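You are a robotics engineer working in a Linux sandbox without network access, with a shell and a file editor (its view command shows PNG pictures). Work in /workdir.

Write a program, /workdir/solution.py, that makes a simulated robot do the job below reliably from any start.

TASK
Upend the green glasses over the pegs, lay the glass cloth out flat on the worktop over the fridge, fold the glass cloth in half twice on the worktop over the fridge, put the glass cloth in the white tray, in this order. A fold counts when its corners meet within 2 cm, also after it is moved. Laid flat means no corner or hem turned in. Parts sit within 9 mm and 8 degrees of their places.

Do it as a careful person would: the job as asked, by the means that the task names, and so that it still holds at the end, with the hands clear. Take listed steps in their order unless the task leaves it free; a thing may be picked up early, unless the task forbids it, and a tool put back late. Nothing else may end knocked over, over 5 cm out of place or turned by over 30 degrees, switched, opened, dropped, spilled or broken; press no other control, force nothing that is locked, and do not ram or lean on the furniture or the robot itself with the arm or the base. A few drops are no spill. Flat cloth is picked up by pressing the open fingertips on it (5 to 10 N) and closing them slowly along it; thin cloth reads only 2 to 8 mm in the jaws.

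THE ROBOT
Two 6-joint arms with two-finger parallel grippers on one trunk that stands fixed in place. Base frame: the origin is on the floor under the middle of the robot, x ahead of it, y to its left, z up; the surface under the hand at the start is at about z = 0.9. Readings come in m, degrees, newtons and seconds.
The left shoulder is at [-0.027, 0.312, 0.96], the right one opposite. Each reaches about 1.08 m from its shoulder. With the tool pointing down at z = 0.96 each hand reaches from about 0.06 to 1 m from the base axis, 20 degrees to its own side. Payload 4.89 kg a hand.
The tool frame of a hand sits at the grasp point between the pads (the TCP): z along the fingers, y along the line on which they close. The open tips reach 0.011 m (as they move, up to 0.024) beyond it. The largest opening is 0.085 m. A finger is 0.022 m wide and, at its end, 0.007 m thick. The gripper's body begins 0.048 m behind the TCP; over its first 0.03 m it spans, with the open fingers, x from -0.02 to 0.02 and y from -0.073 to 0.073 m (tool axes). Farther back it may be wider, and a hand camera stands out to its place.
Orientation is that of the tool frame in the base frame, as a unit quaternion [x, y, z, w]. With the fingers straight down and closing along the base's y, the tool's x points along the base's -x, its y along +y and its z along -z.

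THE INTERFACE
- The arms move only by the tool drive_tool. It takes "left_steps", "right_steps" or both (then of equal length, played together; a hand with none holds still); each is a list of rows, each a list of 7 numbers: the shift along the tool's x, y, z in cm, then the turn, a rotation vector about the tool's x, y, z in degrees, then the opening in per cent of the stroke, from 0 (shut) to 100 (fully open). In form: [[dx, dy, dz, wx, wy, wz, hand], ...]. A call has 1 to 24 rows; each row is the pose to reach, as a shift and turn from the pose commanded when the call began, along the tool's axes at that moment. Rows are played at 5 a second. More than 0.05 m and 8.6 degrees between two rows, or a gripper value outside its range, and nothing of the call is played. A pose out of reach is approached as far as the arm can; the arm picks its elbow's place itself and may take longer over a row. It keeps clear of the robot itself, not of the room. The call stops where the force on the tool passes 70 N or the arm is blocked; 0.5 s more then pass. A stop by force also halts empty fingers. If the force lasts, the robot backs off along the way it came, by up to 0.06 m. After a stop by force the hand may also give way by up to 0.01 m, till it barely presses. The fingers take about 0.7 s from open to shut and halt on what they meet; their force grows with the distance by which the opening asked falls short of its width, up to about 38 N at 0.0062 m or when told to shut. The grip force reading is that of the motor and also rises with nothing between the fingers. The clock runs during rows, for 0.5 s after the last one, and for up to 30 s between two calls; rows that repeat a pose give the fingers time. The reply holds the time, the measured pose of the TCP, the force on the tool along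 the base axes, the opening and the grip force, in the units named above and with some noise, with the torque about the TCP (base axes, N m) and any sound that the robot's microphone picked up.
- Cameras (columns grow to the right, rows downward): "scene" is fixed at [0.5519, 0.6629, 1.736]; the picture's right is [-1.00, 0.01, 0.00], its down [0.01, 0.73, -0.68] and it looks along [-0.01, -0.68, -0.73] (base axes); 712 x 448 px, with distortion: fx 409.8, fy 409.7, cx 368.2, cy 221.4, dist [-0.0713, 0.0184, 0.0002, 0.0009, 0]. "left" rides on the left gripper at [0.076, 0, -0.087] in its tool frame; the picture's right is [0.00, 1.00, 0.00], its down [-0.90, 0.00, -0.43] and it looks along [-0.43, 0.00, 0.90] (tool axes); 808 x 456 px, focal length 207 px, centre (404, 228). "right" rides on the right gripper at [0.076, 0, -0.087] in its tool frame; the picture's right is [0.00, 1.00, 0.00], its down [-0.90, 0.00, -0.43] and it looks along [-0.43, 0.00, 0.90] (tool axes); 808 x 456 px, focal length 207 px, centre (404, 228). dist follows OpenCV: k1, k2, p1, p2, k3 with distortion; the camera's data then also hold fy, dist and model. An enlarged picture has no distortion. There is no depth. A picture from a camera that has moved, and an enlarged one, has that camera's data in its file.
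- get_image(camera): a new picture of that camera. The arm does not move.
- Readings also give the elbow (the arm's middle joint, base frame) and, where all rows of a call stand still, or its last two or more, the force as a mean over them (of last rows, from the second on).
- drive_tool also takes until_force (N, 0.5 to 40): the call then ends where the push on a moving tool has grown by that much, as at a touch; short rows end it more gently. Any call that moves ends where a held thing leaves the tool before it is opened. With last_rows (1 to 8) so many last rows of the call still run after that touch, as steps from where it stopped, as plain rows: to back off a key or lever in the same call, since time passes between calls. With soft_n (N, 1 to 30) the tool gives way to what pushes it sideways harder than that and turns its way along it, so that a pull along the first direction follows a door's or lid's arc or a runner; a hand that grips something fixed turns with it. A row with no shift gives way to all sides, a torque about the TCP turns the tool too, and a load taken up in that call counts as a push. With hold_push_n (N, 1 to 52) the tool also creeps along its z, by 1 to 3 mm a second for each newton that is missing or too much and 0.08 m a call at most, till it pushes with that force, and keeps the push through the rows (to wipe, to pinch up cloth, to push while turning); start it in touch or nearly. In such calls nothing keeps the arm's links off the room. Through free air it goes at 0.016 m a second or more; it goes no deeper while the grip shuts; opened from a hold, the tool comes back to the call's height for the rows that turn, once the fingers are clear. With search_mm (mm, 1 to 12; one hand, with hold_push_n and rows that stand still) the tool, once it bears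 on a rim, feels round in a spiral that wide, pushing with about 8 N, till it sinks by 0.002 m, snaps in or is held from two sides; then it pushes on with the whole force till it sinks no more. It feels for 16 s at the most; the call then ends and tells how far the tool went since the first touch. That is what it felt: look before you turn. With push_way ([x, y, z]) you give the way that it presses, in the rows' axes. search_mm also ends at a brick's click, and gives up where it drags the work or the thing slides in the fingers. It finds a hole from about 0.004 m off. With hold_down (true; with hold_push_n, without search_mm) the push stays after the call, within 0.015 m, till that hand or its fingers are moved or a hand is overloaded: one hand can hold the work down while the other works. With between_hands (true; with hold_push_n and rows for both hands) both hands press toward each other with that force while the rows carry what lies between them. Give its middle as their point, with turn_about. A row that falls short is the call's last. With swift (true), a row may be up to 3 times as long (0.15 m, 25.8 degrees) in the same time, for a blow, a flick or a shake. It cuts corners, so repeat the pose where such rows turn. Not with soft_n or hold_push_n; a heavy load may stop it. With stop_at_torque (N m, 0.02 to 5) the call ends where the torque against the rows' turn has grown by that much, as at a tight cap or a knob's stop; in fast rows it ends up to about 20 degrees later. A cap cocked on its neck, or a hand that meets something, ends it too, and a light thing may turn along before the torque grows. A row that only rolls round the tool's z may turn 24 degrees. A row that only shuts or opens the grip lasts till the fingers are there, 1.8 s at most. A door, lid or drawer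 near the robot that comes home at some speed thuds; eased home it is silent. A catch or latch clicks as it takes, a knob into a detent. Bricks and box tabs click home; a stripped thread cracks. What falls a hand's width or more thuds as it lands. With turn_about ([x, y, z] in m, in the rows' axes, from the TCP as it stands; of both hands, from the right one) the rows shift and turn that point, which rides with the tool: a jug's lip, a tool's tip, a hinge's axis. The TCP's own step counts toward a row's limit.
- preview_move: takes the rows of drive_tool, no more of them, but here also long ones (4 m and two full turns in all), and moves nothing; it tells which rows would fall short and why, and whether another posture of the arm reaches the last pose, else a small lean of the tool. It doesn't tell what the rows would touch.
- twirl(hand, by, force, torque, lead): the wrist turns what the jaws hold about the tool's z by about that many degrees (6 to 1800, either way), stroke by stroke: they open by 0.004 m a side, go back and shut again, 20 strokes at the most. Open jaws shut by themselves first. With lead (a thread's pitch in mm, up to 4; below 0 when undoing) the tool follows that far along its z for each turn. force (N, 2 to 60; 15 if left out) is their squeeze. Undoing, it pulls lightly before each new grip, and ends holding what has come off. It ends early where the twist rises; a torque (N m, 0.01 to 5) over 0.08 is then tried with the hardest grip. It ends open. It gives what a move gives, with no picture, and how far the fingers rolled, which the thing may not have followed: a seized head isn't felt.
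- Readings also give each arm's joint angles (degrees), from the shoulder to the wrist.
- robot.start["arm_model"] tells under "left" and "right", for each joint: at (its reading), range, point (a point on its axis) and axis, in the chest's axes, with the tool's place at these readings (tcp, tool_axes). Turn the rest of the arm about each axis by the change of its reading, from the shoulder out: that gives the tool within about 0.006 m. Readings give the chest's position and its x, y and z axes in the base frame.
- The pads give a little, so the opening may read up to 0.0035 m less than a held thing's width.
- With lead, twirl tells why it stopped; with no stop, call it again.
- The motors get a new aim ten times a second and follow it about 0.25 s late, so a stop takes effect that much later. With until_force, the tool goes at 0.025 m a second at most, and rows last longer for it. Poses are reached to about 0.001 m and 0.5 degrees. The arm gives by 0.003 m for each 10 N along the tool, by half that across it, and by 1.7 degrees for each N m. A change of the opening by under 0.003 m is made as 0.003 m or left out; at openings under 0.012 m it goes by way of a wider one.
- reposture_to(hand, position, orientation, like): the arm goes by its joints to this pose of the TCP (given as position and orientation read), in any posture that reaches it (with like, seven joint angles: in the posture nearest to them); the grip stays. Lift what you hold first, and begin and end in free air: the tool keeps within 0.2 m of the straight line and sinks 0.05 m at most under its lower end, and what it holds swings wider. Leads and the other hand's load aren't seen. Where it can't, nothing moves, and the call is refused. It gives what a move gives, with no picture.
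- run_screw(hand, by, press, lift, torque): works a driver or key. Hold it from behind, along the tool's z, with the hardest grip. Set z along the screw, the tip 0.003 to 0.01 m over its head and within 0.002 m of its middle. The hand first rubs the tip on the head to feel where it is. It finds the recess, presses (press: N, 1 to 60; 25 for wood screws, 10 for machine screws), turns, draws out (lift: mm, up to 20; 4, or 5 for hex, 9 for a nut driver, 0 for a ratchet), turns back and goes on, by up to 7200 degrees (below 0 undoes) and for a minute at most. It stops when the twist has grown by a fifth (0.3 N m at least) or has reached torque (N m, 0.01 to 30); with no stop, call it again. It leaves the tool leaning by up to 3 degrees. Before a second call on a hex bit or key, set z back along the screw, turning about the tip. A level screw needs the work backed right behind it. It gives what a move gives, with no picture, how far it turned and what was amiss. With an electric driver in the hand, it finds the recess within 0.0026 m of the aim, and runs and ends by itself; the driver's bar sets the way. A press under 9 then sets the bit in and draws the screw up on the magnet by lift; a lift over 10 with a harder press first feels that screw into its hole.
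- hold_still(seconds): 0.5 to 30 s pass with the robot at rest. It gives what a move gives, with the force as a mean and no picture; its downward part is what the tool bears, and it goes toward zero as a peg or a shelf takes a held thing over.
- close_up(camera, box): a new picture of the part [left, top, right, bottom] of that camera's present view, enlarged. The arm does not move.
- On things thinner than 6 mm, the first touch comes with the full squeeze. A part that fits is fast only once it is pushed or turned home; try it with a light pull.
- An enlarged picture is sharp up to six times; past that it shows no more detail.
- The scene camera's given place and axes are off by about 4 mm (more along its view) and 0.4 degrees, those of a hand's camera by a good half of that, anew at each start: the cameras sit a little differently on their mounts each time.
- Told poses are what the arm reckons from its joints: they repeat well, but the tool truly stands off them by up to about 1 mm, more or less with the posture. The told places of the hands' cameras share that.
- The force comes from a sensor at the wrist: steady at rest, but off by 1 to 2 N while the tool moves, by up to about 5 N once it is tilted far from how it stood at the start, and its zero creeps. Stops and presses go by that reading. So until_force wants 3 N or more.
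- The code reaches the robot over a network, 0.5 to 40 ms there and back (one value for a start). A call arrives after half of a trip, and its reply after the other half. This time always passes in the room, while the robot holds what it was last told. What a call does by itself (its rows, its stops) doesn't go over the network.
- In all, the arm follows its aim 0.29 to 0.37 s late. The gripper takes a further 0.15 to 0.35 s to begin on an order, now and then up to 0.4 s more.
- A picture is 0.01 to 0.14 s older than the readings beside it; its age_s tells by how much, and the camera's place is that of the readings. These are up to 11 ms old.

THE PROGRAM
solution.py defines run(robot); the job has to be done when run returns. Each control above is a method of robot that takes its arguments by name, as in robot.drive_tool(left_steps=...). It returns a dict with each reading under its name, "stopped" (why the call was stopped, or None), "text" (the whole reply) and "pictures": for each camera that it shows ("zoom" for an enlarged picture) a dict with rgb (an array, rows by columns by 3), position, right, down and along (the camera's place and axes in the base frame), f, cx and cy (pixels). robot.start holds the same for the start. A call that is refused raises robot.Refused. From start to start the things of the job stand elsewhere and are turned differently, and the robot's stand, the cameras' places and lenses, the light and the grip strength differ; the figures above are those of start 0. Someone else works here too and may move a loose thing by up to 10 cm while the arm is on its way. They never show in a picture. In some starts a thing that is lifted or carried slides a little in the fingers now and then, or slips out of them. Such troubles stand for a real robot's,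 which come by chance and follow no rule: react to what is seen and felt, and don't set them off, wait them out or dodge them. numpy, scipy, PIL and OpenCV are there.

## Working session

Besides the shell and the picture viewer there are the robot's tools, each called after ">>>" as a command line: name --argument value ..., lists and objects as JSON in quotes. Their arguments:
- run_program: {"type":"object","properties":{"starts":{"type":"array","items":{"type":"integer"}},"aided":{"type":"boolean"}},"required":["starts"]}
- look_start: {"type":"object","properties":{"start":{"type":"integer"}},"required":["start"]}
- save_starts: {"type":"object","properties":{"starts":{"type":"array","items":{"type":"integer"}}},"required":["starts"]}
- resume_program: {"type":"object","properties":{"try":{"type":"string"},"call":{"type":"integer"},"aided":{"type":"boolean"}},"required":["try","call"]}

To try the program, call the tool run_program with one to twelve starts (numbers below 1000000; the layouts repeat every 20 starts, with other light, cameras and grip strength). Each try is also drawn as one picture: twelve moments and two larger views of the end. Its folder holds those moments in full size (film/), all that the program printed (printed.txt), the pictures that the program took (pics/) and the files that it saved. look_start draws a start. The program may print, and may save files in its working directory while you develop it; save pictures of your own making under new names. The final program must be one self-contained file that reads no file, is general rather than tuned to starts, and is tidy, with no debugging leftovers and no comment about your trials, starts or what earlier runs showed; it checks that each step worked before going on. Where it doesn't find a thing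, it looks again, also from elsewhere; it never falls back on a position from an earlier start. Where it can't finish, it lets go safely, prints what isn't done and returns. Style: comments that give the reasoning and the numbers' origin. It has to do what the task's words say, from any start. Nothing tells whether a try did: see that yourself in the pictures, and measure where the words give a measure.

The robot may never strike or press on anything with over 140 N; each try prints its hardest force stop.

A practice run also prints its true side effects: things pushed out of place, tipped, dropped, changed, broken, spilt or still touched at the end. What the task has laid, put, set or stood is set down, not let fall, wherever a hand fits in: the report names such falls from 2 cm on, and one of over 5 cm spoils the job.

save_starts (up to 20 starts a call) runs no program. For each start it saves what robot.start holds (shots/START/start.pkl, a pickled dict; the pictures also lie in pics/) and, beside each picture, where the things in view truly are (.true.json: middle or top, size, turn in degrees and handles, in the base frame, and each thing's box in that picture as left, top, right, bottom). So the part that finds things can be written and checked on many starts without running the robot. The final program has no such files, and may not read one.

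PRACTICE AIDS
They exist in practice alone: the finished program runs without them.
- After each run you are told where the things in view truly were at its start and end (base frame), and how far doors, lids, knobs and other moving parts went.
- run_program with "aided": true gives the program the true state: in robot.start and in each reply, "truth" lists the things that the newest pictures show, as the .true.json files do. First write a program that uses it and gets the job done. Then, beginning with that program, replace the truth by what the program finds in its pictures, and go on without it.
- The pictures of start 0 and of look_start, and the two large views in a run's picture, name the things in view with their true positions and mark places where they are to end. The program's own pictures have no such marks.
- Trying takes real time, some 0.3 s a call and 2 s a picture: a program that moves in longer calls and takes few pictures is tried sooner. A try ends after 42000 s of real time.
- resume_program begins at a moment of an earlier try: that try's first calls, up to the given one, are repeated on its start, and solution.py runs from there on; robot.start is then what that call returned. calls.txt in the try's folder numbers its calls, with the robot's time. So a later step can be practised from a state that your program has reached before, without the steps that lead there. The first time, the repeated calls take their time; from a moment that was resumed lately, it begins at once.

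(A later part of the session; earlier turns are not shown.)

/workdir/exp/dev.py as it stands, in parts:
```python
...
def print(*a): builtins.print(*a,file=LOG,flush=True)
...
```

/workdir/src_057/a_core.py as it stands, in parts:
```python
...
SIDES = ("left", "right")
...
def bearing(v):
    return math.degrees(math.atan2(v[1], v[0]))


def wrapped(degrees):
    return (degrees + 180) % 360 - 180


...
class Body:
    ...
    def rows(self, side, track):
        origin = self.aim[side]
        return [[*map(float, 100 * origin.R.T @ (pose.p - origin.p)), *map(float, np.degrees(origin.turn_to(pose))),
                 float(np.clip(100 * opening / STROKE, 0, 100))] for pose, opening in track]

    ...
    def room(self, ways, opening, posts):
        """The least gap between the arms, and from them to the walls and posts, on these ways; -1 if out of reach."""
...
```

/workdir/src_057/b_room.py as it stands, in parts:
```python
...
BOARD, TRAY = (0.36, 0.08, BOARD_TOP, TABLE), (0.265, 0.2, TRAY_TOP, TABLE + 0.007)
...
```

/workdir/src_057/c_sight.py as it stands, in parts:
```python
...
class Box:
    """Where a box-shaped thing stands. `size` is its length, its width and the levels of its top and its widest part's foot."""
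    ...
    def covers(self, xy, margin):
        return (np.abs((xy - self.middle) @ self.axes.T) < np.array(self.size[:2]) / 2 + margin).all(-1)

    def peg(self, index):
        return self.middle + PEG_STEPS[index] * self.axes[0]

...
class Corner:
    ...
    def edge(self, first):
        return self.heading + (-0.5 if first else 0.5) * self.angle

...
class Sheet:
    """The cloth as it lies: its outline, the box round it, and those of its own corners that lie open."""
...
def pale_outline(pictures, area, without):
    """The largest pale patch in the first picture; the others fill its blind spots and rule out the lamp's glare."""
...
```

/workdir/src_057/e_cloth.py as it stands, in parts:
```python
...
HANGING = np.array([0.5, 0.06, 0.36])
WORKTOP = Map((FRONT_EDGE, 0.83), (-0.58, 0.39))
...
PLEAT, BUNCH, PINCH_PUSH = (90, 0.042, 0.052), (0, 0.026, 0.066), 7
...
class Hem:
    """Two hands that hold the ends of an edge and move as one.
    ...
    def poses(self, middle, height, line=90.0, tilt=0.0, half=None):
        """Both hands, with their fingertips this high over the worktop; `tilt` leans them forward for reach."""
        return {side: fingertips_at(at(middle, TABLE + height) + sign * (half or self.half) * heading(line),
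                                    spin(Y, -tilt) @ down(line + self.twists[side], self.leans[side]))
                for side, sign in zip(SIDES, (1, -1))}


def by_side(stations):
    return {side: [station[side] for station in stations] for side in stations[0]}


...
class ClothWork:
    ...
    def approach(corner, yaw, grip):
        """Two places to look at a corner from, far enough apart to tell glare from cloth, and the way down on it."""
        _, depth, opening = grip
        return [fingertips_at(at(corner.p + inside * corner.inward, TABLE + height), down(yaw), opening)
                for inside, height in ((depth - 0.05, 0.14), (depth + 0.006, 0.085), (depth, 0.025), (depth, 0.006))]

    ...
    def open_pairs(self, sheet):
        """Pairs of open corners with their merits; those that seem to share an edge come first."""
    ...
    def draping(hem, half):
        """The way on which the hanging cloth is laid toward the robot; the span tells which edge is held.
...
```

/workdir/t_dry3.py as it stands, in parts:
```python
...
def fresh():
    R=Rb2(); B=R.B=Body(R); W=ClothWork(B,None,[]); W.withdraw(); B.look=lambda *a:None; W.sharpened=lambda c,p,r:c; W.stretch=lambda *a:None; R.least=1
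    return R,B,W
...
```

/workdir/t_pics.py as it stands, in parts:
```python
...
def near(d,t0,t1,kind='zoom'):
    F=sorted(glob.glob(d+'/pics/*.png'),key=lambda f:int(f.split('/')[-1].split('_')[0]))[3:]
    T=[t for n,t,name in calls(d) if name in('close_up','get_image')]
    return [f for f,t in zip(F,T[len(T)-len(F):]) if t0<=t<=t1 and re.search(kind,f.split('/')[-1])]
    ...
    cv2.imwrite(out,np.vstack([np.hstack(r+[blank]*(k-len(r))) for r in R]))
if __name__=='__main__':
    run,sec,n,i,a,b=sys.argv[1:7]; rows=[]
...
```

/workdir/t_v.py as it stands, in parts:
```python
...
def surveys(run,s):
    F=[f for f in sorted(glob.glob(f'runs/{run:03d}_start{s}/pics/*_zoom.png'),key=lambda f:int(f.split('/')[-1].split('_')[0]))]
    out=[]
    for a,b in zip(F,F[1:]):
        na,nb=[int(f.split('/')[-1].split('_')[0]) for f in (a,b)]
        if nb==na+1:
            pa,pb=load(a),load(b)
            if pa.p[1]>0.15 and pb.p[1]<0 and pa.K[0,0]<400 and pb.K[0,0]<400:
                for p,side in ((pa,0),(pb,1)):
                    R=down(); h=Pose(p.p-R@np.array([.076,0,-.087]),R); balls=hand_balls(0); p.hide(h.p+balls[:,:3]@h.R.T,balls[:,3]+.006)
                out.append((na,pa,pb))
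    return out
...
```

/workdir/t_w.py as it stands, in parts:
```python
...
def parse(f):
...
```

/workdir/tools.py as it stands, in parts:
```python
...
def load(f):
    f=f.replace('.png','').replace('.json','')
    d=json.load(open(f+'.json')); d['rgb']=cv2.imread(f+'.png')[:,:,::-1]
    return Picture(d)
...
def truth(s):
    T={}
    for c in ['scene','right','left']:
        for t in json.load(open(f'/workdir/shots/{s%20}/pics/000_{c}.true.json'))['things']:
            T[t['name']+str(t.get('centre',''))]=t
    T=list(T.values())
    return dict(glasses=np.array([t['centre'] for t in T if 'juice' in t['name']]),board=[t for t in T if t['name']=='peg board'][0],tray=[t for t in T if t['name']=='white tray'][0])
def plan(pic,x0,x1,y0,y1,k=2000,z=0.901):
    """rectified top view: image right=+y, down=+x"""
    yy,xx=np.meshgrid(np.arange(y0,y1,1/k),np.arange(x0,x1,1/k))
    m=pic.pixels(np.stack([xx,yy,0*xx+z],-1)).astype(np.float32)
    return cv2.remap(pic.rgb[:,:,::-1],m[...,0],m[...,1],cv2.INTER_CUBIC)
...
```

```bash
cd /workdir && for s in 122; do echo "#### $s"; sed -n '/== flat/,/== fold2/p' runs/058_start$s/log.txt | cut -c1-170; done; for s in 112 113 114 115 116 117 119 120 121 123; do sed -n '/== flat/,$p' runs/058_start$s/log.txt | grep -m2 '  S ' | cut -c1-150; done
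```

```text
#### 122
== flat
   S 0.25 (137,223,149,228) (367,-346)37L32 (586,-195)-128S39
329 survey L(569,210,334)w0.0 R(561,-229,328)w0.0 T 0.28 (364,-347,1) (594,-361,3) (588,-199,1) (357,-215,1) D 268 278
   S 0.424 (175,207,222,269) (423,-291)83L100 (607,-203)134S88 (334,-140)-13S55
342 survey L(570,210,333)w0.0 R(560,-229,326)w0.0 T 0.45 (423,-295,1) (609,-204,3) (642,-84,1) (363,-156,1) D 304 251
   option False (0, 180) -7 0.029
   tip (607,-203) (607,-203)
   tip (334,-140) (335,-139)
361 pinched L(578,-174,1)w2.9 R(376,-149,3)w6.5 T 0.44 (408,-303,1) (591,-186,1) (648,-74,1) (372,-154,1) D 332 221
   span 0.323 [-0.6 -3.  -0.4] [0.3 2.2 0.3]
375 hang L(500,224,360)w2.9 R(500,-105,360)w3.6 T 0.2 (582,-81,241) (509,233,345) (455,152,152) (505,-98,357) D 280 331
382 laid L(350,222,8)w2.9 R(351,-102,10)w3.6 T 0.44 (494,-125,16) (364,235,3) (517,165,1) (356,-96,7) D 291 331
   S 0.421 (382,162,311,217) (312,-133)41S81 (477,-142)145L43 (516,167)-158S97
394 survey L(570,211,336)w0.0 R(561,-230,326)w0.0 T 0.48 (478,-144,1) (359,240,3) (517,165,1) (351,-98,9) D 311 338
   dent 45 -10
   option False (0, 0) 83 0.096
   tip (516,167) (514,167)
   tip (477,-142) (477,-144)
407 pinched L(476,151,1)w1.9 R(443,-121,2)w1.6 T 0.44 (473,-155,27) (371,241,3) (489,154,1) (372,-107,7) D 311 348
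   span 0.472 [-0.7 -3.  -0.6] [0.2 3.  0.3]
422 hang L(500,299,361)w1.9 R(500,-179,360)w1.6 T 0.18 (522,-201,402) (466,116,167) (501,296,335) (504,-54,215) D 502 181
428 laid L(350,296,8)w1.9 R(349,-174,8)w1.6 T 0.43 (373,-198,48) (477,103,1) (371,300,2) (474,-68,11) D 500 171
   S 0.396 (490,52,417,150) (479,-94)153L48
437 survey L(570,210,335)w0.0 R(560,-230,325)w0.0 T 0.43 (397,-216,19) (472,90,1) (361,277,2) (471,-82,11) D 495 172
   dent 29 -73
   option True (0, 0) 108 0.096
   tip (332,288) (333,287)
   tip (475,-95) (474,-94)
455 pinched L(344,263,-0)w4.0 R(451,-78,2)w10.0 T 0.39 (431,-206,19) (470,92,1) (344,264,1) (468,-77,10) D 478 169
   span 0.377 [-0.5 -1.3  0.3] [-0.2  1.4  0.2]
462 hang L(500,252,357)w4.0 R(500,-131,357)w9.6 T 0.13 (503,-165,105) (488,250,145) (501,253,357) (516,-139,365) D 488 448
468 laid L(350,248,9)w4.0 R(350,-130,8)w9.6 T 0.78 (598,-170,1) (572,262,2) (350,249,8) (365,-138,17) D 487 451
   S 0.79 (427,255,430,239) (342,-156)54S70 (597,-167)130L89 (570,262)-121S47 (332,276)-66L48
477 survey L(570,210,336)w0.0 R(560,-231,325)w0.0 T 0.82 (598,-170,1) (571,262,2) (362,262,2) (374,-143,16) D 492 451
   dent 12 -15
491 shoved L(590,215,1)w85.6 R(590,-96,1)w85.9 T 0.99 (671,-157,1) (668,273,1) (369,295,4) (368,-128,1) D 544 501
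   S 0.942 (423,302,423,299) (668,-152)129L88 (665,273)-121S32 (368,298)-46L91
497 survey L(568,211,331)w0.0 R(557,-228,322)w0.0 T 0.99 (671,-156,1) (669,273,1) (369,295,4) (368,-128,1) D 543 501
   dent 8 -18
508 shoved L(682,101,1)w85.9 R(389,100,1)w85.9 T 0.98 (313,-67,1) (744,-37,2) (745,261,4) (322,229,1) D 542 499
   S 0.947 (289,426,303,435) (315,-63)40L89 (752,266)-131L86 (315,231)-37S56
513 survey L(571,213,330)w0.0 R(559,-233,319)w0.0 T 0.98 (313,-67,1) (743,-38,2) (746,260,4) (322,230,1) D 543 499
523 shoved L(540,252,1)w85.9 R(541,-52,1)w85.9 T 0.98 (373,321,1) (404,-109,2) (699,-111,4) (667,315,1) D 541 499
   S 0.938 (427,297,433,290) (403,-104)57S46 (700,-113)137L91 (374,322)-47L89
530 survey L(570,210,336)w0.0 R(560,-230,326)w0.0 T 0.98 (373,322,1) (402,-107,2) (699,-112,4) (668,314,1) D 543 498
   dent 10 -20
546 shoved L(587,216,0)w86.8 R(588,-97,1)w86.4 T 0.99 (368,297,1) (356,-134,2) (665,-157,4) (657,260,1) D 543 496
   S 0.946 (429,307,430,292) (360,-132)44S88 (666,-157)135L90 (661,277)-123S63 (370,298)-52L90
552 survey L(569,210,335)w0.0 R(560,-229,326)w0.0 T 0.99 (368,297,1) (357,-134,2) (666,-157,3) (657,260,1) D 543 495
   dent 8 -18
   curl (2,-1,-1,11)
561 shoved L(610,229,1)w85.6 R(410,-87,1)w85.9 T 1.0 (368,293,1) (358,-141,3) (665,-156,4) (663,263,1) D 538 506
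   S 0.951 (427,306,432,294) (357,-134)42S89 (664,-156)135L89 (663,281)-122S72 (370,293)-49L90
567 survey L(570,211,332)w0.0 R(562,-231,321)w0.0 T 0.99 (369,293,1) (355,-136,3) (665,-156,4) (661,262,1) D 538 502
   dent 7 -18
575 shoved L(613,231,1)w85.6 R(409,-90,1)w85.6 T 0.98 (371,289,1) (356,-144,3) (663,-152,4) (664,265,1) D 529 512
   S 0.937 (429,303,432,292) (358,-140)47S87 (663,-152)137L89 (666,284)-125S74 (371,289)-47L90
581 survey L(570,211,331)w0.0 R(560,-230,322)w0.0 T 0.97 (371,289,1) (357,-141,3) (663,-152,4) (663,265,1) D 529 508
   dent 9 -17
== fold1
   line 0.04150000000000001
590 shoved L(374,171,1)w85.9 R(374,-138,1)w85.9 T 0.98 (286,231,-1) (286,-198,2) (595,-197,3) (577,217,1) D 528 507
   over 0.19 0.27 2
   over 0.18 0.23 -1
593 edge (-1,1) (282,232) (282,-197) L(302,209,77)w84.8 R(302,-178,78)w85.2 T 0.98 (284,230,-5) (284,-198,1) (594,-198,4) (576,216,1) D 529 507
604 scooped L(292,211,1)w1.6 R(293,-176,4)w2.4 T 0.98 (284,230,14) (283,-196,18) (587,-203,2) (576,215,1) D 529 505
   span 0.396 [-0.7 -1.4  0.1] [-0.2  2.   0.3]
609 drawn L(260,216,69)w1.6 R(259,-181,70)w1.9 T 0.9 (259,235,85) (257,-200,87) (529,-206,2) (521,207,1) D 524 493
   tip (508,233) (521,223)
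   tip (508,-198) (531,-205)
   aside 8 -1
611 apex L(376,217,141)w1.6 R(376,-181,142)w1.9 T 0.54 (376,236,157) (376,-200,159) (529,-206,2) (522,207,1) D 493 460
616 down L(503,216,11)w1.6 R(513,-182,12)w1.9 T 0.51 (515,235,23) (526,-201,24) (529,-206,1) (520,206,1) G 37 24 all 442
621 released L(507,253,108)w23.6 R(517,-220,108)w24.0 T 0.52 (524,236,7) (532,-199,8) (529,-206,2) (520,206,1) G 31 10 all 442
   S 0.493 (438,155,441,145) (376,-217)52S81 (532,-206)130L89 (519,239)-118S60 (377,224)-45L90
625 survey L(570,211,335)w0.0 R(560,-230,326)w0.0 T 0.52 (524,236,7) (532,-199,8) (529,-206,2) (520,206,1) G 31 10 all 442
636 shoved L(699,61,2)w85.9 R(388,58,2)w85.9 T 0.51 (768,-1,7) (333,-16,7) (326,-13,2) (738,3,1) G 31 9 all 442
   S 0.486 (156,436,151,443) (328,-15)42L86 (316,140)-42S91
640 survey L(570,212,331)w0.0 R(560,-232,319)w0.0 T 0.52 (768,-2,6) (332,-16,8) (325,-13,2) (738,2,1) G 31 10 all 443
== fold2
   S 0.248 (134,227,156,221) (366,-347)52L58 (591,-355)134S89
   S 0.456 (176,259,199,291) (335,-161)-3S55 (441,-302)86L97 (638,-134)160S94
   S 0.25 (134,224,148,227) (366,-345)37L33
   S 0.413 (177,237,193,266) (440,-299)87L87 (624,-149)150S88
   S 0.255 (137,229,152,227) (365,-347)39L34
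   S 0.453 (177,275,206,270) (425,-303)82L99 (642,-132)162S90 (633,-32)172L34
   S 0.242 (136,227,139,227) (365,-346)39L34
   S 0.433 (179,258,200,267) (430,-297)82L99 (638,-144)155S84
   S 0.264 (136,224,164,226) (366,-346)38L33 (590,-355)140S79 (584,-193)-129S40
   S 0.412 (174,232,198,264) (444,-295)89L98 (621,-147)150S91 (340,-156)-3S62
   S 0.262 (136,223,162,226) (366,-344)38L33 (589,-351)140S80
   S 0.425 (172,259,198,269) (427,-298)83L98 (630,-136)158S83 (335,-153)-8S56
   S 0.256 (134,220,163,225) (369,-346)39L34 (590,-354)142S63
   S 0.414 (172,238,199,262) (339,-150)-5S58 (440,-290)87L90 (625,-140)154S88
   S 0.242 (130,229,151,229) (365,-346)42L33
   S 0.423 (183,238,204,260) (444,-303)88L96 (628,-152)151S74 (635,-45)162L33
   S 0.242 (134,231,145,230) (365,-346)42L35
   S 0.458 (173,275,211,272) (427,-301)82L99 (645,-133)162S91 (637,-31)173L35
   S 0.259 (138,230,162,226) (362,-346)38L33 (592,-356)135S89
   S 0.435 (175,263,198,270) (427,-299)83L99 (636,-140)157S85 (337,-150)-8S53
```

```bash
cd /workdir && for s in 121; do echo "#### $s"; sed -n '/== flat/,$p' runs/058_start$s/log.txt | grep -v 'shoved' | cut -c1-150 | sed 's/L(5[67][0-9],2[01][0-9],33[0-9])w0.0 R(5[56][0-9],-2[23][0-9],3[12][0-9])w0.0//'; done; cat t_y4.py t_y6.py
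```

```text
#### 121
== flat
   S 0.242 (134,231,145,230) (365,-346)42L35
323 survey  T 0.28 (364,-347,1) (594,-361,3) (588,-199,1) (357,-215,1) D 268 278
   S 0.458 (173,275,211,272) (427,-301)82L99 (645,-133)162S91 (637,-31)173L35
336 survey  T 0.48 (424,-302,1) (641,-133,3) (634,-32,1) (370,-162,1) D 342 273
   option False (0, 180) 39 0.095
   tip (645,-133) (642,-136)
   tip (427,-301) (423,-301)
349 pinched L(605,-124,2)w2.9 R(430,-260,1)w0.0 T 0.48 (428,-283,2) (617,-126,0) (637,-28,2) (370,-162,1) D 330 250
   tip (423,-301) (420,-309)
367 pinched L(605,-124,2)w2.9 R(428,-262,1)w2.4 T 0.48 (426,-277,1) (617,-126,0) (636,-25,1) (367,-169,1) D 328 254
   span 0.331 [ 1.1 -3.4 -0.1] [ 0.5  3.2 -0.1]
378 hang L(500,229,360)w2.9 R(499,-109,361)w2.4 T 0.2 (514,-121,342) (503,236,350) (456,272,106) (484,-158,123) D 462 455
385 laid L(351,226,8)w2.9 R(352,-106,7)w2.4 T 0.74 (371,-122,2) (358,236,6) (544,278,1) (553,-160,1) D 436 441
   S 0.724 (398,240,440,231) (550,-159)122L90 (559,283)-133L90
396 survey  T 0.74 (373,-123,2) (370,248,2) (546,276,1) (547,-160,1) D 435 445
   dent 18 -31
   S 0.957 (421,307,431,306) (365,-158)51S83 (671,-157)128L89 (686,275)-138S83
417 survey  T 1.0 (359,-158,1) (378,262,12) (684,273,1) (668,-159,1) D 540 511
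   dent 8 -11
   S 0.945 (300,434,312,426) (330,-47)40L89 (766,-44)134S43 (315,253)-44S40
433 survey  T 0.97 (311,253,1) (732,253,11) (762,-45,1) (325,-49,1) D 541 507
   S 0.945 (437,299,422,302) (384,-113)45S89 (700,326)-132S77 (399,324)-53L89
449 survey  T 0.98 (698,324,1) (678,-98,10) (378,-113,1) (395,323,1) D 542 507
   dent 9 -14
   S 0.956 (435,307,422,302) (360,-174)43S51 (665,-152)143L55 (665,271)-130S89 (363,261)-53L89
472 survey  T 0.98 (663,269,1) (660,-151,11) (354,-176,1) (358,260,1) D 542 510
   dent 10 -19
   curl (4,0,10,4)
   S 0.973 (439,308,427,306) (360,-174)43S55 (666,271)-130S80 (360,265)-51L90
486 survey  T 1.0 (664,269,1) (659,-158,16) (354,-177,1) (356,264,1) D 543 520
   dent 8 -15
   S 0.965 (305,428,306,435) (771,-46)143S81 (759,259)-138L89 (322,254)-46S71
503 survey  T 1.0 (767,-50,1) (341,-52,14) (318,252,1) (758,254,1) D 541 517
   S 0.965 (429,300,441,306) (390,-120)49S89 (690,-113)129L90 (690,329)-135S90 (384,308)-42L66
520 survey  T 1.0 (385,-122,1) (383,304,14) (687,327,1) (687,-114,1) D 541 517
   dent 10 -20
   curl (18,1,0,4)
   reversed
   S 0.959 (300,438,322,430) (321,-38)38L89 (760,-47)131S57 (317,262)-43S72
536 survey  T 0.99 (313,261,1) (738,255,14) (756,-49,1) (317,-40,1) D 541 514
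   S 0.962 (440,307,426,300) (388,-113)40S51 (701,327)-134S76 (401,326)-52L89
552 survey  T 0.99 (699,326,1) (687,-100,14) (384,-114,1) (396,325,1) D 541 515
   dent 9 -14
   S 0.969 (437,307,429,304) (355,-170)40S47 (665,274)-129S82 (360,266)-51L90
575 survey  T 1.0 (663,272,1) (656,-155,13) (350,-172,1) (356,265,1) D 543 516
   dent 9 -16
   S 0.972 (304,430,309,435) (771,-48)142S84 (753,261)-134L88 (320,252)-52S56
591 survey  T 1.0 (767,-51,1) (340,-53,14) (314,251,1) (752,257,1) D 544 516
   S 0.965 (427,304,439,304) (390,-124)49S89 (694,-111)129L84 (687,329)-134S90
607 survey  T 1.0 (385,-125,1) (383,299,14) (685,327,1) (691,-112,1) D 542 514
   dent 8 -27
   S 0.972 (427,307,439,306) (356,-167)48S77 (663,-161)131L90 (668,279)-135S90
629 survey  T 1.0 (350,-168,1) (361,257,16) (665,277,1) (660,-162,1) D 545 515
   dent 6 -14
   S 0.963 (305,437,315,430) (331,-46)43L90 (768,-44)135S90 (747,267)-134L80 (317,258)-45S39
646 survey  T 0.99 (312,258,1) (737,258,15) (763,-46,1) (326,-48,1) D 544 513
   S 0.964 (436,307,427,302) (394,-116)39S52 (697,333)-132S71 (395,319)-48L89
662 survey  T 0.99 (695,332,1) (692,-96,15) (389,-118,1) (390,318,1) D 544 513
   dent 6 -17
   S 0.971 (437,309,426,306) (355,-174)40S48 (664,272)-132S78 (359,263)-52L89
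685 survey  T 0.99 (662,270,1) (655,-156,14) (349,-176,1) (354,262,1) D 545 515
   dent 9 -15
   option True (0, 0) 90 0.067
   tip (359,263) (355,268)
   tip (355,-174) (350,-177)
699 pinched L(381,234,2)w2.4 R(382,-149,1)w0.0 T 0.97 (656,279,1) (643,-148,17) (373,-156,1) (370,241,0) D 519 476
   tip (350,-177) (349,-164)
716 pinched L(381,234,2)w2.4 R(386,-132,1)w2.9 T 0.92 (648,263,1) (620,-162,15) (371,-142,1) (370,241,0) D 491 474
   span 0.365 [-0.1 -6.2 -0.1] [ 0.7  6.5 -0.4]
721 hang L(501,245,355)w2.4 R(500,-126,357)w2.4 T 0.17 (517,285,107) (527,-141,111) (489,-131,341) (494,247,345) D 478 454
728 laid L(350,246,9)w2.4 R(351,-127,8)w2.4 T 0.85 (601,271,1) (546,-140,1) (338,-138,1) (340,250,1) D 486 441
   S 0.862 (419,251,434,288) (560,-163)127L76
738 survey  T 0.93 (602,268,1) (545,-140,1) (297,-155,2) (311,264,1) D 521 467
   dent 5 -22
   S 0.947 (430,296,402,308) (400,-179)49S84 (680,272)-128S80 (372,250)-45L63
758 survey  T 0.98 (678,269,1) (687,-132,1) (394,-181,1) (368,248,3) D 532 496
   dent 9 -24
   S 0.93 (289,429,291,431) (782,-32)148S64 (750,257)-133L50 (319,234)-38S88
775 survey  T 0.95 (778,-35,1) (349,-53,8) (315,233,1) (747,250,3) D 535 500
   S 0.926 (432,281,432,289) (396,-125)55S60 (675,-103)131L44 (677,329)-132S88
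791 survey  T 0.95 (390,-125,1) (387,304,9) (675,327,1) (672,-104,3) D 534 498
   dent 20 -26
   S 0.953 (427,305,429,290) (362,-166)52S90 (665,-157)130L87 (669,273)-135S91
813 survey  T 0.98 (355,-166,1) (377,261,10) (666,270,1) (662,-157,3) D 536 506
   dent 8 -16
   curl (14,0,0,3)
   reversed
   S 0.936 (298,429,299,426) (331,-45)45L48 (761,-31)140S89
830 survey  T 0.97 (304,250,1) (732,250,11) (757,-33,1) (326,-47,3) D 534 503
   S 0.928 (431,282,428,296) (410,-116)48S58 (690,336)-128S89 (396,316)-45L71
846 survey  T 0.96 (688,333,1) (683,-95,11) (404,-118,1) (392,313,3) D 533 501
   dent 10 -21
   S 0.953 (431,301,425,297) (365,-176)46S89 (664,273)-127S91 (367,256)-50L89
868 survey  T 0.99 (662,270,1) (657,-156,10) (359,-177,1) (363,255,3) D 540 505
   dent 12 -19
   S 0.967 (434,302,430,303) (364,-173)45S88 (667,270)-129S89 (364,261)-51L88
882 survey  T 0.99 (665,268,1) (659,-162,11) (359,-175,1) (360,260,4) D 538 517
   dent 9 -16
   S 0.962 (432,302,430,304) (365,-170)44S88 (668,268)-130S88 (365,262)-51L88
896 survey  T 0.99 (666,265,1) (659,-164,11) (360,-172,1) (360,261,4) D 533 520
   dent 8 -16
== fold1
   line 0.038000000000000006
   over 0.22 0.27 -7
   over 0.18 0.23 2
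909 edge (3,-1) (277,225) (277,-201) L(303,210,80)w85.1 R(303,-178,80)w84.8 T 0.97 (588,237,1) (579,-193,11) (282,-199,-10) (283,230,-8) D 533 517
919 scooped L(295,202,7)w1.9 R(295,-180,4)w1.6 T 0.96 (583,240,1) (579,-190,11) (285,-197,18) (282,225,25) D 529 511
   span 0.393 [ 0.6 -2.4  0. ] [ 0.6  3.2 -0.1]
924 drawn L(261,209,68)w1.6 R(262,-185,69)w1.6 T 0.91 (527,244,1) (527,-182,11) (260,-202,85) (259,232,90) D 527 499
   tip (511,227) (530,242)
   tip (511,-204) (534,-179)
   aside -10 1
927 apex L(376,208,139)w1.6 R(376,-185,139)w1.6 T 0.55 (527,244,1) (528,-182,11) (376,-202,156) (377,232,161) D 496 466
932 down L(505,219,11)w1.6 R(512,-175,11)w1.6 T 0.5 (529,246,1) (523,-183,6) (525,-192,24) (520,242,26) G 27 20 all 439
937 released L(508,256,108)w23.7 R(515,-214,108)w23.7 T 0.5 (528,246,1) (527,-184,7) (535,-192,14) (526,241,12) G 12 13 all 438
   S 0.493 (442,151,441,154) (389,-205)49S89 (540,-195)134L89 (531,247)-134S90 (376,238)-45L90
941 survey  T 0.5 (528,246,1) (527,-184,7) (535,-192,14) (526,241,12) G 12 13 all 438
TROUBLE Trouble('the cloth does not come right') 953
Traceback (most recent call last):
  File "solution.py", line 1876, in finish
    try: old(self)
         ~~~^^^^^^
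  File "solution.py", line 1801, in finish
    raise Trouble("the cloth does not come right")
<run_path>.Trouble: the cloth does not come right

time: 953.2
left_position: [0.3874, 0.0811, 0.9829]
left_orientation: [-0.001, 1.0, 0.006, 0.002]
left_contact_force: [1.5, -1.1, -0.5]
left_ft_torque: [0.16, 0.18, -0.03]
left_width: 0.0848
left_gripper_force: 0.0
left_joint angles: [29.8, -0.7, 0.0, 114.7, 113.9, 90.7, 29.9]
left_elbow: [0.052, 0.
953 trouble L(387,81,72)w84.8 R(700,79,72)w85.1 T 0.51 (323,154,1) (752,135,7) (760,143,14) (328,151,13) G 13 13 all 437
Stopped, as the cloth does not come right. Not done: the second fold; putting the cloth in the tray.
# top views of the first surveys of the flat stage
from t_pics import *
from t_v import load,plan
rows=[]
for s in sys.argv[2].split(','):
    d=f'runs/{int(sys.argv[1]):03d}_start{s}'; ims=[]
    for i in eval(sys.argv[3]):
        e=moment(d,'flat','survey',i)
        a,b=[load(f) for f in near(d,e['t']-1.2,e['t']+.6)[:2]]
        y0=float(sys.argv[4]) if len(sys.argv)>4 else -.42; k=int(sys.argv[5]) if len(sys.argv)>5 else 640
        im=plan(b if y0<-.3 else a,.28,.78,y0,y0+.56,k=k); cv2.putText(im,f'{s}/{i}',(3,14),0,.5,(0,255,255),1); ims.append(im)
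    rows.append(np.hstack(ims))
if len(ims)<=2 and len(rows)%2==0: rows=[np.hstack(rows[i:i+2]) for i in range(0,len(rows),2)]
cv2.imwrite('v/a.png',np.vstack(rows))
# top views of all surveys of the flat stage of one start, with true corners
from t_pics import *
from t_v import load,plan
d=f'runs/{int(sys.argv[1]):03d}_start{sys.argv[2]}'; ims=[]; k=int(sys.argv[4]) if len(sys.argv)>4 else 440
L=[e for e in parse(d+'/log.txt') if e['sec']=='flat' and e['n']=='survey']
for i in eval(sys.argv[3]):
    if i>=len(L): break
    e=L[i]; a,b=[load(f) for f in near(d,e['t']-1.2,e['t']+.6)[:2]]
    im=plan(a,.27,.8,-.26,.37,k=k); cv2.putText(im,f"{i}:{e['t']}",(3,14),0,.5,(0,255,255),1)
    for j,c in enumerate(e['C']): cv2.putText(im,str(j),(int((c[1]/1000+.26)*k)-4,int((c[0]/1000-.27)*k)+4),0,.45,(0,255,0),1)
    ims.append(im)
n=1400//ims[0].shape[1]; ims+=[ims[0]*0]*(-len(ims)%n)
cv2.imwrite('v/a.png',np.vstack([np.hstack(ims[i:i+n]) for i in range(0,len(ims),n)]))
```

```bash
cd /workdir && python t_y5.py 56 58 2>&1 | tail -30; cat t_y5.py; python t_y4.py 58 118,122,113,121 0,1
```

```text
100 [ 475. -265.] [ 523. -295.] 87.1 0.55 (346,-354) (665,-228) (632,-144) (354,-175)
101 [ 474. -270.] [ 522. -300.] 87.0 0.46 (428,-296) (637,-141) (638,-55) (367,-153)
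102 [ 476. -270.] [ 524. -300.] 87.4 0.48 (421,-295) (638,-141) (638,-41) (363,-151)
103 [ 476. -269.] [ 525. -299.] 87.4 0.45 (412,-291) (602,-210) (635,-97) (365,-145)
104 [ 478. -269.] [ 526. -299.] 87.7 0.48 (423,-297) (636,-138) (640,-23) (366,-154)
105 [ 476. -267.] [ 525. -297.] 87.4 0.47 (431,-303) (633,-136) (634,-30) (369,-164)
106 [ 477. -265.] [ 525. -295.] 87.5 0.53 (358,-345) (649,-290) (640,-49) (348,-223)
107 [ 475. -267.] [ 524. -297.] 87.2 0.46 (427,-299) (635,-139) (637,-43) (369,-159)
108 [ 473. -270.] [ 522. -300.] 86.9 0.48 (420,-297) (638,-142) (640,-44) (366,-151)
109 [ 473. -275.] [ 521. -304.] 86.8 0.46 (426,-304) (632,-144) (633,-54) (362,-160)
110 [ 476. -263.] [ 525. -293.] 87.4 0.55 (339,-342) (653,-266) (648,-134) (359,-166)
from t_pics import *
from tools import *
ns['print']=lambda *a:None; ns['mm']=lambda p:''
for run in sys.argv[1].split(','):
  for d in sorted(glob.glob(f'runs/{int(run):03d}_*')):
    L=[e for e in parse(d+'/log.txt') if e['sec']=='flat' and e['n']=='survey']
    if len(L)<2: continue
    e=L[0]; ps=[load(f) for f in near(d,e['t']-1.2,e['t']+.6)[:2]]; s=int(d.split('start')[1]); t=truth(s)['tray']
    tr=Box(TRAY,*t['centre'][:2],t.get('turn',t.get('yaw')))
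    S=Sheet(pale_outline(ps,WORKTOP,tr.covers(WORKTOP.xy,.035)),ps)
    shift=np.array([.49,.04])-S.middle; st=S.middle-.03*unit(shift)+(.05,0)
    print(s,np.round(S.middle*1000),np.round(st*1000),round(bearing(shift),1),L[1]['open'],*map(v,L[1]['C'][:,:2]))
```

View /workdir/v/a.png

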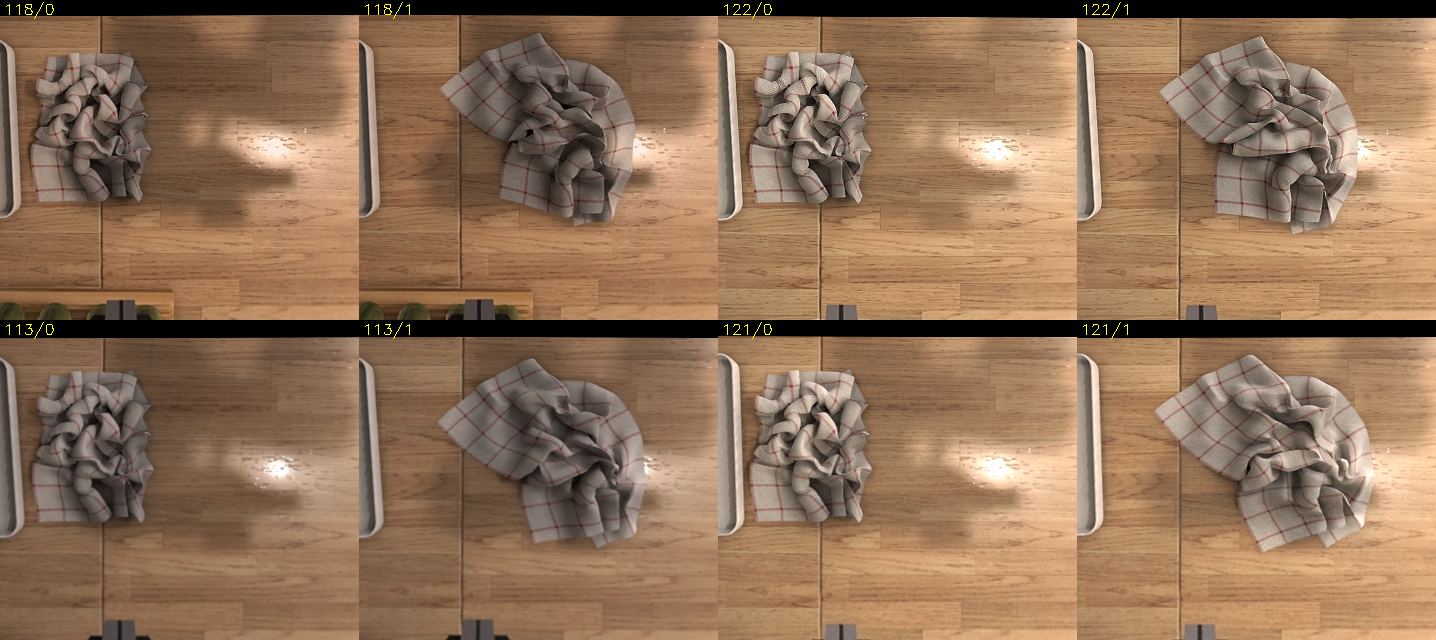

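```bash
cd /workdir && cat t_pics.py; cat t_v.py | head -40; cat > t_z3.py <<'E'
from t_pics import *
from t_dry3 import *
def sheet_at(run,s,i,sec='flat'):
    d=f'runs/{run:03d}_start{s}'; e=[e for e in parse(d+'/log.txt') if e['sec']==sec and e['n']=='survey'][i]
    ps=[load(f) for f in near(d,e['t']-1.2,e['t']+.6)[:2]]; t=truth(s)['tray']; tr=Box(TRAY,*t['centre'][:2],t.get('turn',t.get('yaw')))
    return Sheet(pale_outline(ps,WORKTOP,tr.covers(WORKTOP.xy,.035)),ps),e
def posts(s):
    b=truth(s)['board']; bx=Box(BOARD,*b['centre'][:2],b.get('turn',b.get('yaw'))); return [(*bx.peg(j),1.056) for j in range(5)]
if __name__=='__main__':
  for run,s in ((58,118),(58,122),(56,103),(58,113)):
    S,e=sheet_at(run,s,1); R,B,W=fresh(); W.posts=posts(s)
    P=sorted(W.open_pairs(S),key=lambda p:-p[0]); m,a,b=P[0]; print(s,[round(p[0],1) for p in P],a.p,b.p)
    grip=PLEAT
    for lha in (True,False):
      for flips in itertools.product((0,180),repeat=2):
            corners = dict(zip(SIDES, (a, b) if lha else (b, a)))
            yaws = {side: wrapped(corners[side].heading + grip[0] + flip) for side, flip in zip(SIDES, flips)}
            hem = Hem({side: corner.p + grip[1] * corner.inward for side, corner in corners.items()}, {})
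            turn = abs(wrapped(bearing(a.p - b.p) + (-90 if lha else 90)))
            if turn>120: continue
            for side, corner, back in zip(SIDES, corners.values(), (180, 0)):
                hem.twists[side] = yaws[side] - hem.line - wrapped(corner.edge(corner is a) + back - hem.line)
            rise = [hem.poses(hem.middle + share * (HANGING[:2] - hem.middle), up * HANGING[2], hem.line + turn * (90 - hem.line))
                    for share, up, turn in ((0, 0.17, 0), (0.5, 0.45, 0.1), (0.8, 0.72, 0.55), (1, 1, 1))]
            onward = by_side(rise + W.draping(hem, 0.175)[::3])
            ways = {side: W.approach(corners[side], yaws[side], grip)[::3] + onward[side] for side in SIDES}
            print('  ',lha,flips,round(hem.half,3),round(hem.line),[round(B.room({s:w[:n] for s,w in ways.items()},grip[2],W.posts),3) for n in range(1,9)])
E
python t_z3.py
```

```text
# t_pics.py run section label-regex offset-range starts : montage of the pictures taken near a logged moment
from t_w import *
import cv2,os
def calls(d): return [(int(l.split()[0]),float(l.split()[1]),l.split()[3]) for l in open(d+'/calls.txt') if l[0].isdigit()]
def near(d,t0,t1,kind='zoom'):
    F=sorted(glob.glob(d+'/pics/*.png'),key=lambda f:int(f.split('/')[-1].split('_')[0]))[3:]
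    T=[t for n,t,name in calls(d) if name in('close_up','get_image')]
    return [f for f,t in zip(F,T[len(T)-len(F):]) if t0<=t<=t1 and re.search(kind,f.split('/')[-1])]
def moment(d,sec,n,i=0):
    L=[e for e in parse(d+'/log.txt') if e['sec']==sec and e['n'].startswith(n)]
    return L[i] if -len(L)<=i<len(L) else None
def montage(rows,out='v/a.png',w=320):
    R=[]
    for name,F in rows:
        ims=[cv2.resize(cv2.imread(f) if isinstance(f,str) else f,(w,int(w*456/808)),interpolation=cv2.INTER_AREA) for f in F]
        if ims: cv2.putText(ims[0],name,(3,14),0,.5,(0,255,255),1)
        R.append(ims)
    k=max(map(len,R)); blank=np.zeros((int(w*456/808),w,3),np.uint8)
    cv2.imwrite(out,np.vstack([np.hstack(r+[blank]*(k-len(r))) for r in R]))
if __name__=='__main__':
    run,sec,n,i,a,b=sys.argv[1:7]; rows=[]
    for s in sys.argv[7].split(','):
        d=f'runs/{int(run):03d}_start{s}'; e=moment(d,sec,n,int(i))
        if e: rows.append((s,near(d,e['t']+float(a),e['t']+float(b),sys.argv[9] if len(sys.argv)>9 else 'zoom')))
    montage(rows,w=int(sys.argv[8]) if len(sys.argv)>8 else 320)
from tools import *
import re
def surveys(run,s):
    F=[f for f in sorted(glob.glob(f'runs/{run:03d}_start{s}/pics/*_zoom.png'),key=lambda f:int(f.split('/')[-1].split('_')[0]))]
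    out=[]
    for a,b in zip(F,F[1:]):
        na,nb=[int(f.split('/')[-1].split('_')[0]) for f in (a,b)]
        if nb==na+1:
            pa,pb=load(a),load(b)
            if pa.p[1]>0.15 and pb.p[1]<0 and pa.K[0,0]<400 and pb.K[0,0]<400:
                for p,side in ((pa,0),(pb,1)):
                    R=down(); h=Pose(p.p-R@np.array([.076,0,-.087]),R); balls=hand_balls(0); p.hide(h.p+balls[:,:3]@h.R.T,balls[:,3]+.006)
                out.append((na,pa,pb))
    return out
def sheet(a,b,s):
    t=truth(s)['tray']; tray=Box(TRAY,*t['centre'][:2],0)
    return Sheet(pale_outline([a,b],WORKTOP,tray.covers(WORKTOP.xy,.035)),[a,b])
def view(a,b,S=None,x=(.3,.84),y=(-.2,.39),k=1000,ym=.1):
    im=np.hstack([plan(b,*x,y[0],ym,k=k),plan(a,*x,ym,y[1],k=k)])
    if S:
        for c in S.corners: cv2.circle(im,(int((c.p[1]-y[0])*k),int((c.p[0]-x[0])*k)),10,(255,0,0),1)
    return im
if __name__=='__main__':
    rows=[]
    for s,i in ((1,2),(5,2),(13,2),(14,2),(5,4),(13,5)):
        n,a,b=surveys(37,s)[i]; S=sheet(a,b,s); print(s,n,round(S.area/.1408,3),len(S.corners),S.is_flat())
        im=view(a,b,S,x=(.3,.78)); cv2.putText(im,f's{s} #{n}',(4,14),0,.5,(0,255,255),1); rows.append(im)
    cv2.imwrite('v/a.png',np.vstack([np.hstack(rows[:3]),np.hstack(rows[3:])]))
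118 [np.float64(5.2), np.float64(4.3), np.float64(3.3), np.float64(-6.1), np.float64(-7.2), np.float64(-8.5)] [ 0.41938275 -0.28810053] [ 0.58908198 -0.1978231 ]
   True (0, 0) 0.083 210 [-1.0, -1.0, -1.0, -1.0, -1.0, -1.0, -1.0, -1.0]
   True (0, 180) 0.083 210 [-1.0, -1.0, -1.0, -1.0, -1.0, -1.0, -1.0, -1.0]
   True (180, 0) 0.083 210 [np.float64(-0.039), np.float64(-0.039), np.float64(-0.039), np.float64(-0.039), -1.0, -1.0, -1.0, -1.0]
   True (180, 180) 0.083 210 [np.float64(-0.039), np.float64(-0.039), np.float64(-0.039), np.float64(-0.039), np.float64(-0.039), np.float64(-0.039), np.float64(-0.039), np.float64(-0.039)]
   False (0, 0) 0.083 30 [-1.0, -1.0, -1.0, -1.0, -1.0, -1.0, -1.0, -1.0]
   False (0, 180) 0.083 30 [np.float64(0.078), np.float64(0.047), np.float64(0.047), np.float64(0.047), np.float64(0.047), np.float64(0.047), np.float64(0.047), np.float64(0.047)]
   False (180, 0) 0.083 30 [-1.0, -1.0, -1.0, -1.0, -1.0, -1.0, -1.0, -1.0]
   False (180, 180) 0.083 30 [np.float64(0.035), np.float64(0.006), np.float64(0.006), np.float64(0.006), np.float64(0.006), np.float64(0.006), np.float64(0.006), np.float64(0.006)]
122 [np.float64(5.3), np.float64(4.2), np.float64(3.2), np.float64(-6.2), np.float64(-7.0), np.float64(-8.3)] [ 0.42314541 -0.2906943 ] [ 0.60745623 -0.20270334]
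   True (0, 0) 0.084 207 [-1.0, -1.0, -1.0, -1.0, -1.0, -1.0, -1.0, -1.0]
   True (0, 180) 0.084 207 [-1.0, -1.0, -1.0, -1.0, -1.0, -1.0, -1.0, -1.0]
   True (180, 0) 0.084 207 [np.float64(-0.032), np.float64(-0.032), np.float64(-0.032), np.float64(-0.034), -1.0, -1.0, -1.0, -1.0]
   True (180, 180) 0.084 207 [np.float64(-0.032), np.float64(-0.032), np.float64(-0.032), np.float64(-0.034), np.float64(-0.034), np.float64(-0.034), np.float64(-0.034), np.float64(-0.034)]
   False (0, 0) 0.084 27 [-1.0, -1.0, -1.0, -1.0, -1.0, -1.0, -1.0, -1.0]
   False (0, 180) 0.084 27 [np.float64(0.089), np.float64(0.05), np.float64(0.05), np.float64(0.05), np.float64(0.05), np.float64(0.05), np.float64(0.05), np.float64(0.05)]
   False (180, 0) 0.084 27 [-1.0, -1.0, -1.0, -1.0, -1.0, -1.0, -1.0, -1.0]
   False (180, 180) 0.084 27 [np.float64(0.052), np.float64(0.009), np.float64(0.009), np.float64(0.009), np.float64(0.009), np.float64(0.009), np.float64(0.009), np.float64(0.009)]
103 [np.float64(5.3), np.float64(4.1), np.float64(3.1), np.float64(-6.3), np.float64(-7.2), np.float64(-8.3)] [ 0.41183627 -0.28674497] [ 0.60012982 -0.20872928]
   True (0, 0) 0.085 204 [-1.0, -1.0, -1.0, -1.0, -1.0, -1.0, -1.0, -1.0]
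   True (0, 180) 0.085 204 [-1.0, -1.0, -1.0, -1.0, -1.0, -1.0, -1.0, -1.0]
   True (180, 0) 0.085 204 [np.float64(-0.025), np.float64(-0.027), np.float64(-0.027), np.float64(-0.033), -1.0, -1.0, -1.0, -1.0]
   True (180, 180) 0.085 204 [np.float64(-0.025), np.float64(-0.026), np.float64(-0.027), np.float64(-0.033), np.float64(-0.033), np.float64(-0.033), np.float64(-0.033), np.float64(-0.033)]
   False (0, 0) 0.085 24 [-1.0, -1.0, -1.0, -1.0, -1.0, -1.0, -1.0, -1.0]
   False (0, 180) 0.085 24 [np.float64(0.084), np.float64(0.052), np.float64(0.052), np.float64(0.048), np.float64(0.048), np.float64(0.048), np.float64(0.048), np.float64(0.048)]
   False (180, 0) 0.085 24 [-1.0, -1.0, -1.0, -1.0, -1.0, -1.0, -1.0, -1.0]
   False (180, 180) 0.085 24 [np.float64(0.05), np.float64(0.01), np.float64(0.01), np.float64(0.01), np.float64(0.01), np.float64(0.01), np.float64(0.01), np.float64(0.01)]
113 [np.float64(5.3), np.float64(-8.1)] [ 0.44006907 -0.29854539] [ 0.62438129 -0.14887262]
   False (0, 0) 0.097 41 [-1.0, -1.0, -1.0, -1.0, -1.0, -1.0, -1.0, -1.0]
   False (0, 180) 0.097 41 [np.float64(0.11), np.float64(0.081), np.float64(0.081), np.float64(0.081), np.float64(0.081), np.float64(0.081), np.float64(0.081), np.float64(0.081)]
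   False (180, 0) 0.097 41 [-1.0, -1.0, -1.0, -1.0, -1.0, -1.0, -1.0, -1.0]
   False (180, 180) 0.097 41 [np.float64(0.091), np.float64(0.04), np.float64(0.04), np.float64(0.04), np.float64(0.04), np.float64(0.04), np.float64(0.04), np.float64(0.04)]
```

```bash
cd /workdir && cat > t_z4.py <<'E'
# close top views of the four corners at chosen surveys: t_z4.py run start indices
from t_z3 import *
run,s=int(sys.argv[1]),int(sys.argv[2]); rows=[]
for i in eval(sys.argv[3]):
    S,e=sheet_at(run,s,i); ims=[]
    for end in S.ends:
        c=end.p+.03*end.inward; pic=S.pictures[0 if c[1]>0.0 else 1]; k=2200; h=.075
        im=plan(pic,c[0]-h,c[0]+h,c[1]-h,c[1]+h,k=k)[:330,:330].copy()
        for j,t in enumerate(e['C']):
            u=(int((t[1]/1000-c[1]+h)*k),int((t[0]/1000-c[0]+h)*k)); cv2.circle(im,u,3,(0,255,0),-1); cv2.putText(im,f'{j} z{t[2]:.0f}',(u[0]+5,u[1]),0,.45,(0,255,0),1)
        for t in S.corners: cv2.circle(im,(int((t.p[1]-c[1]+h)*k),int((t.p[0]-c[0]+h)*k)),8,(255,0,0),1)
        cv2.putText(im,f"{s}/{e['t']}",(3,14),0,.5,(0,255,255),1); ims.append(im)
    rows.append(np.hstack(ims))
cv2.imwrite('v/a.png',np.vstack(rows))
E
python t_z4.py 58 122 5,8,10
```

```text
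(no output)
```

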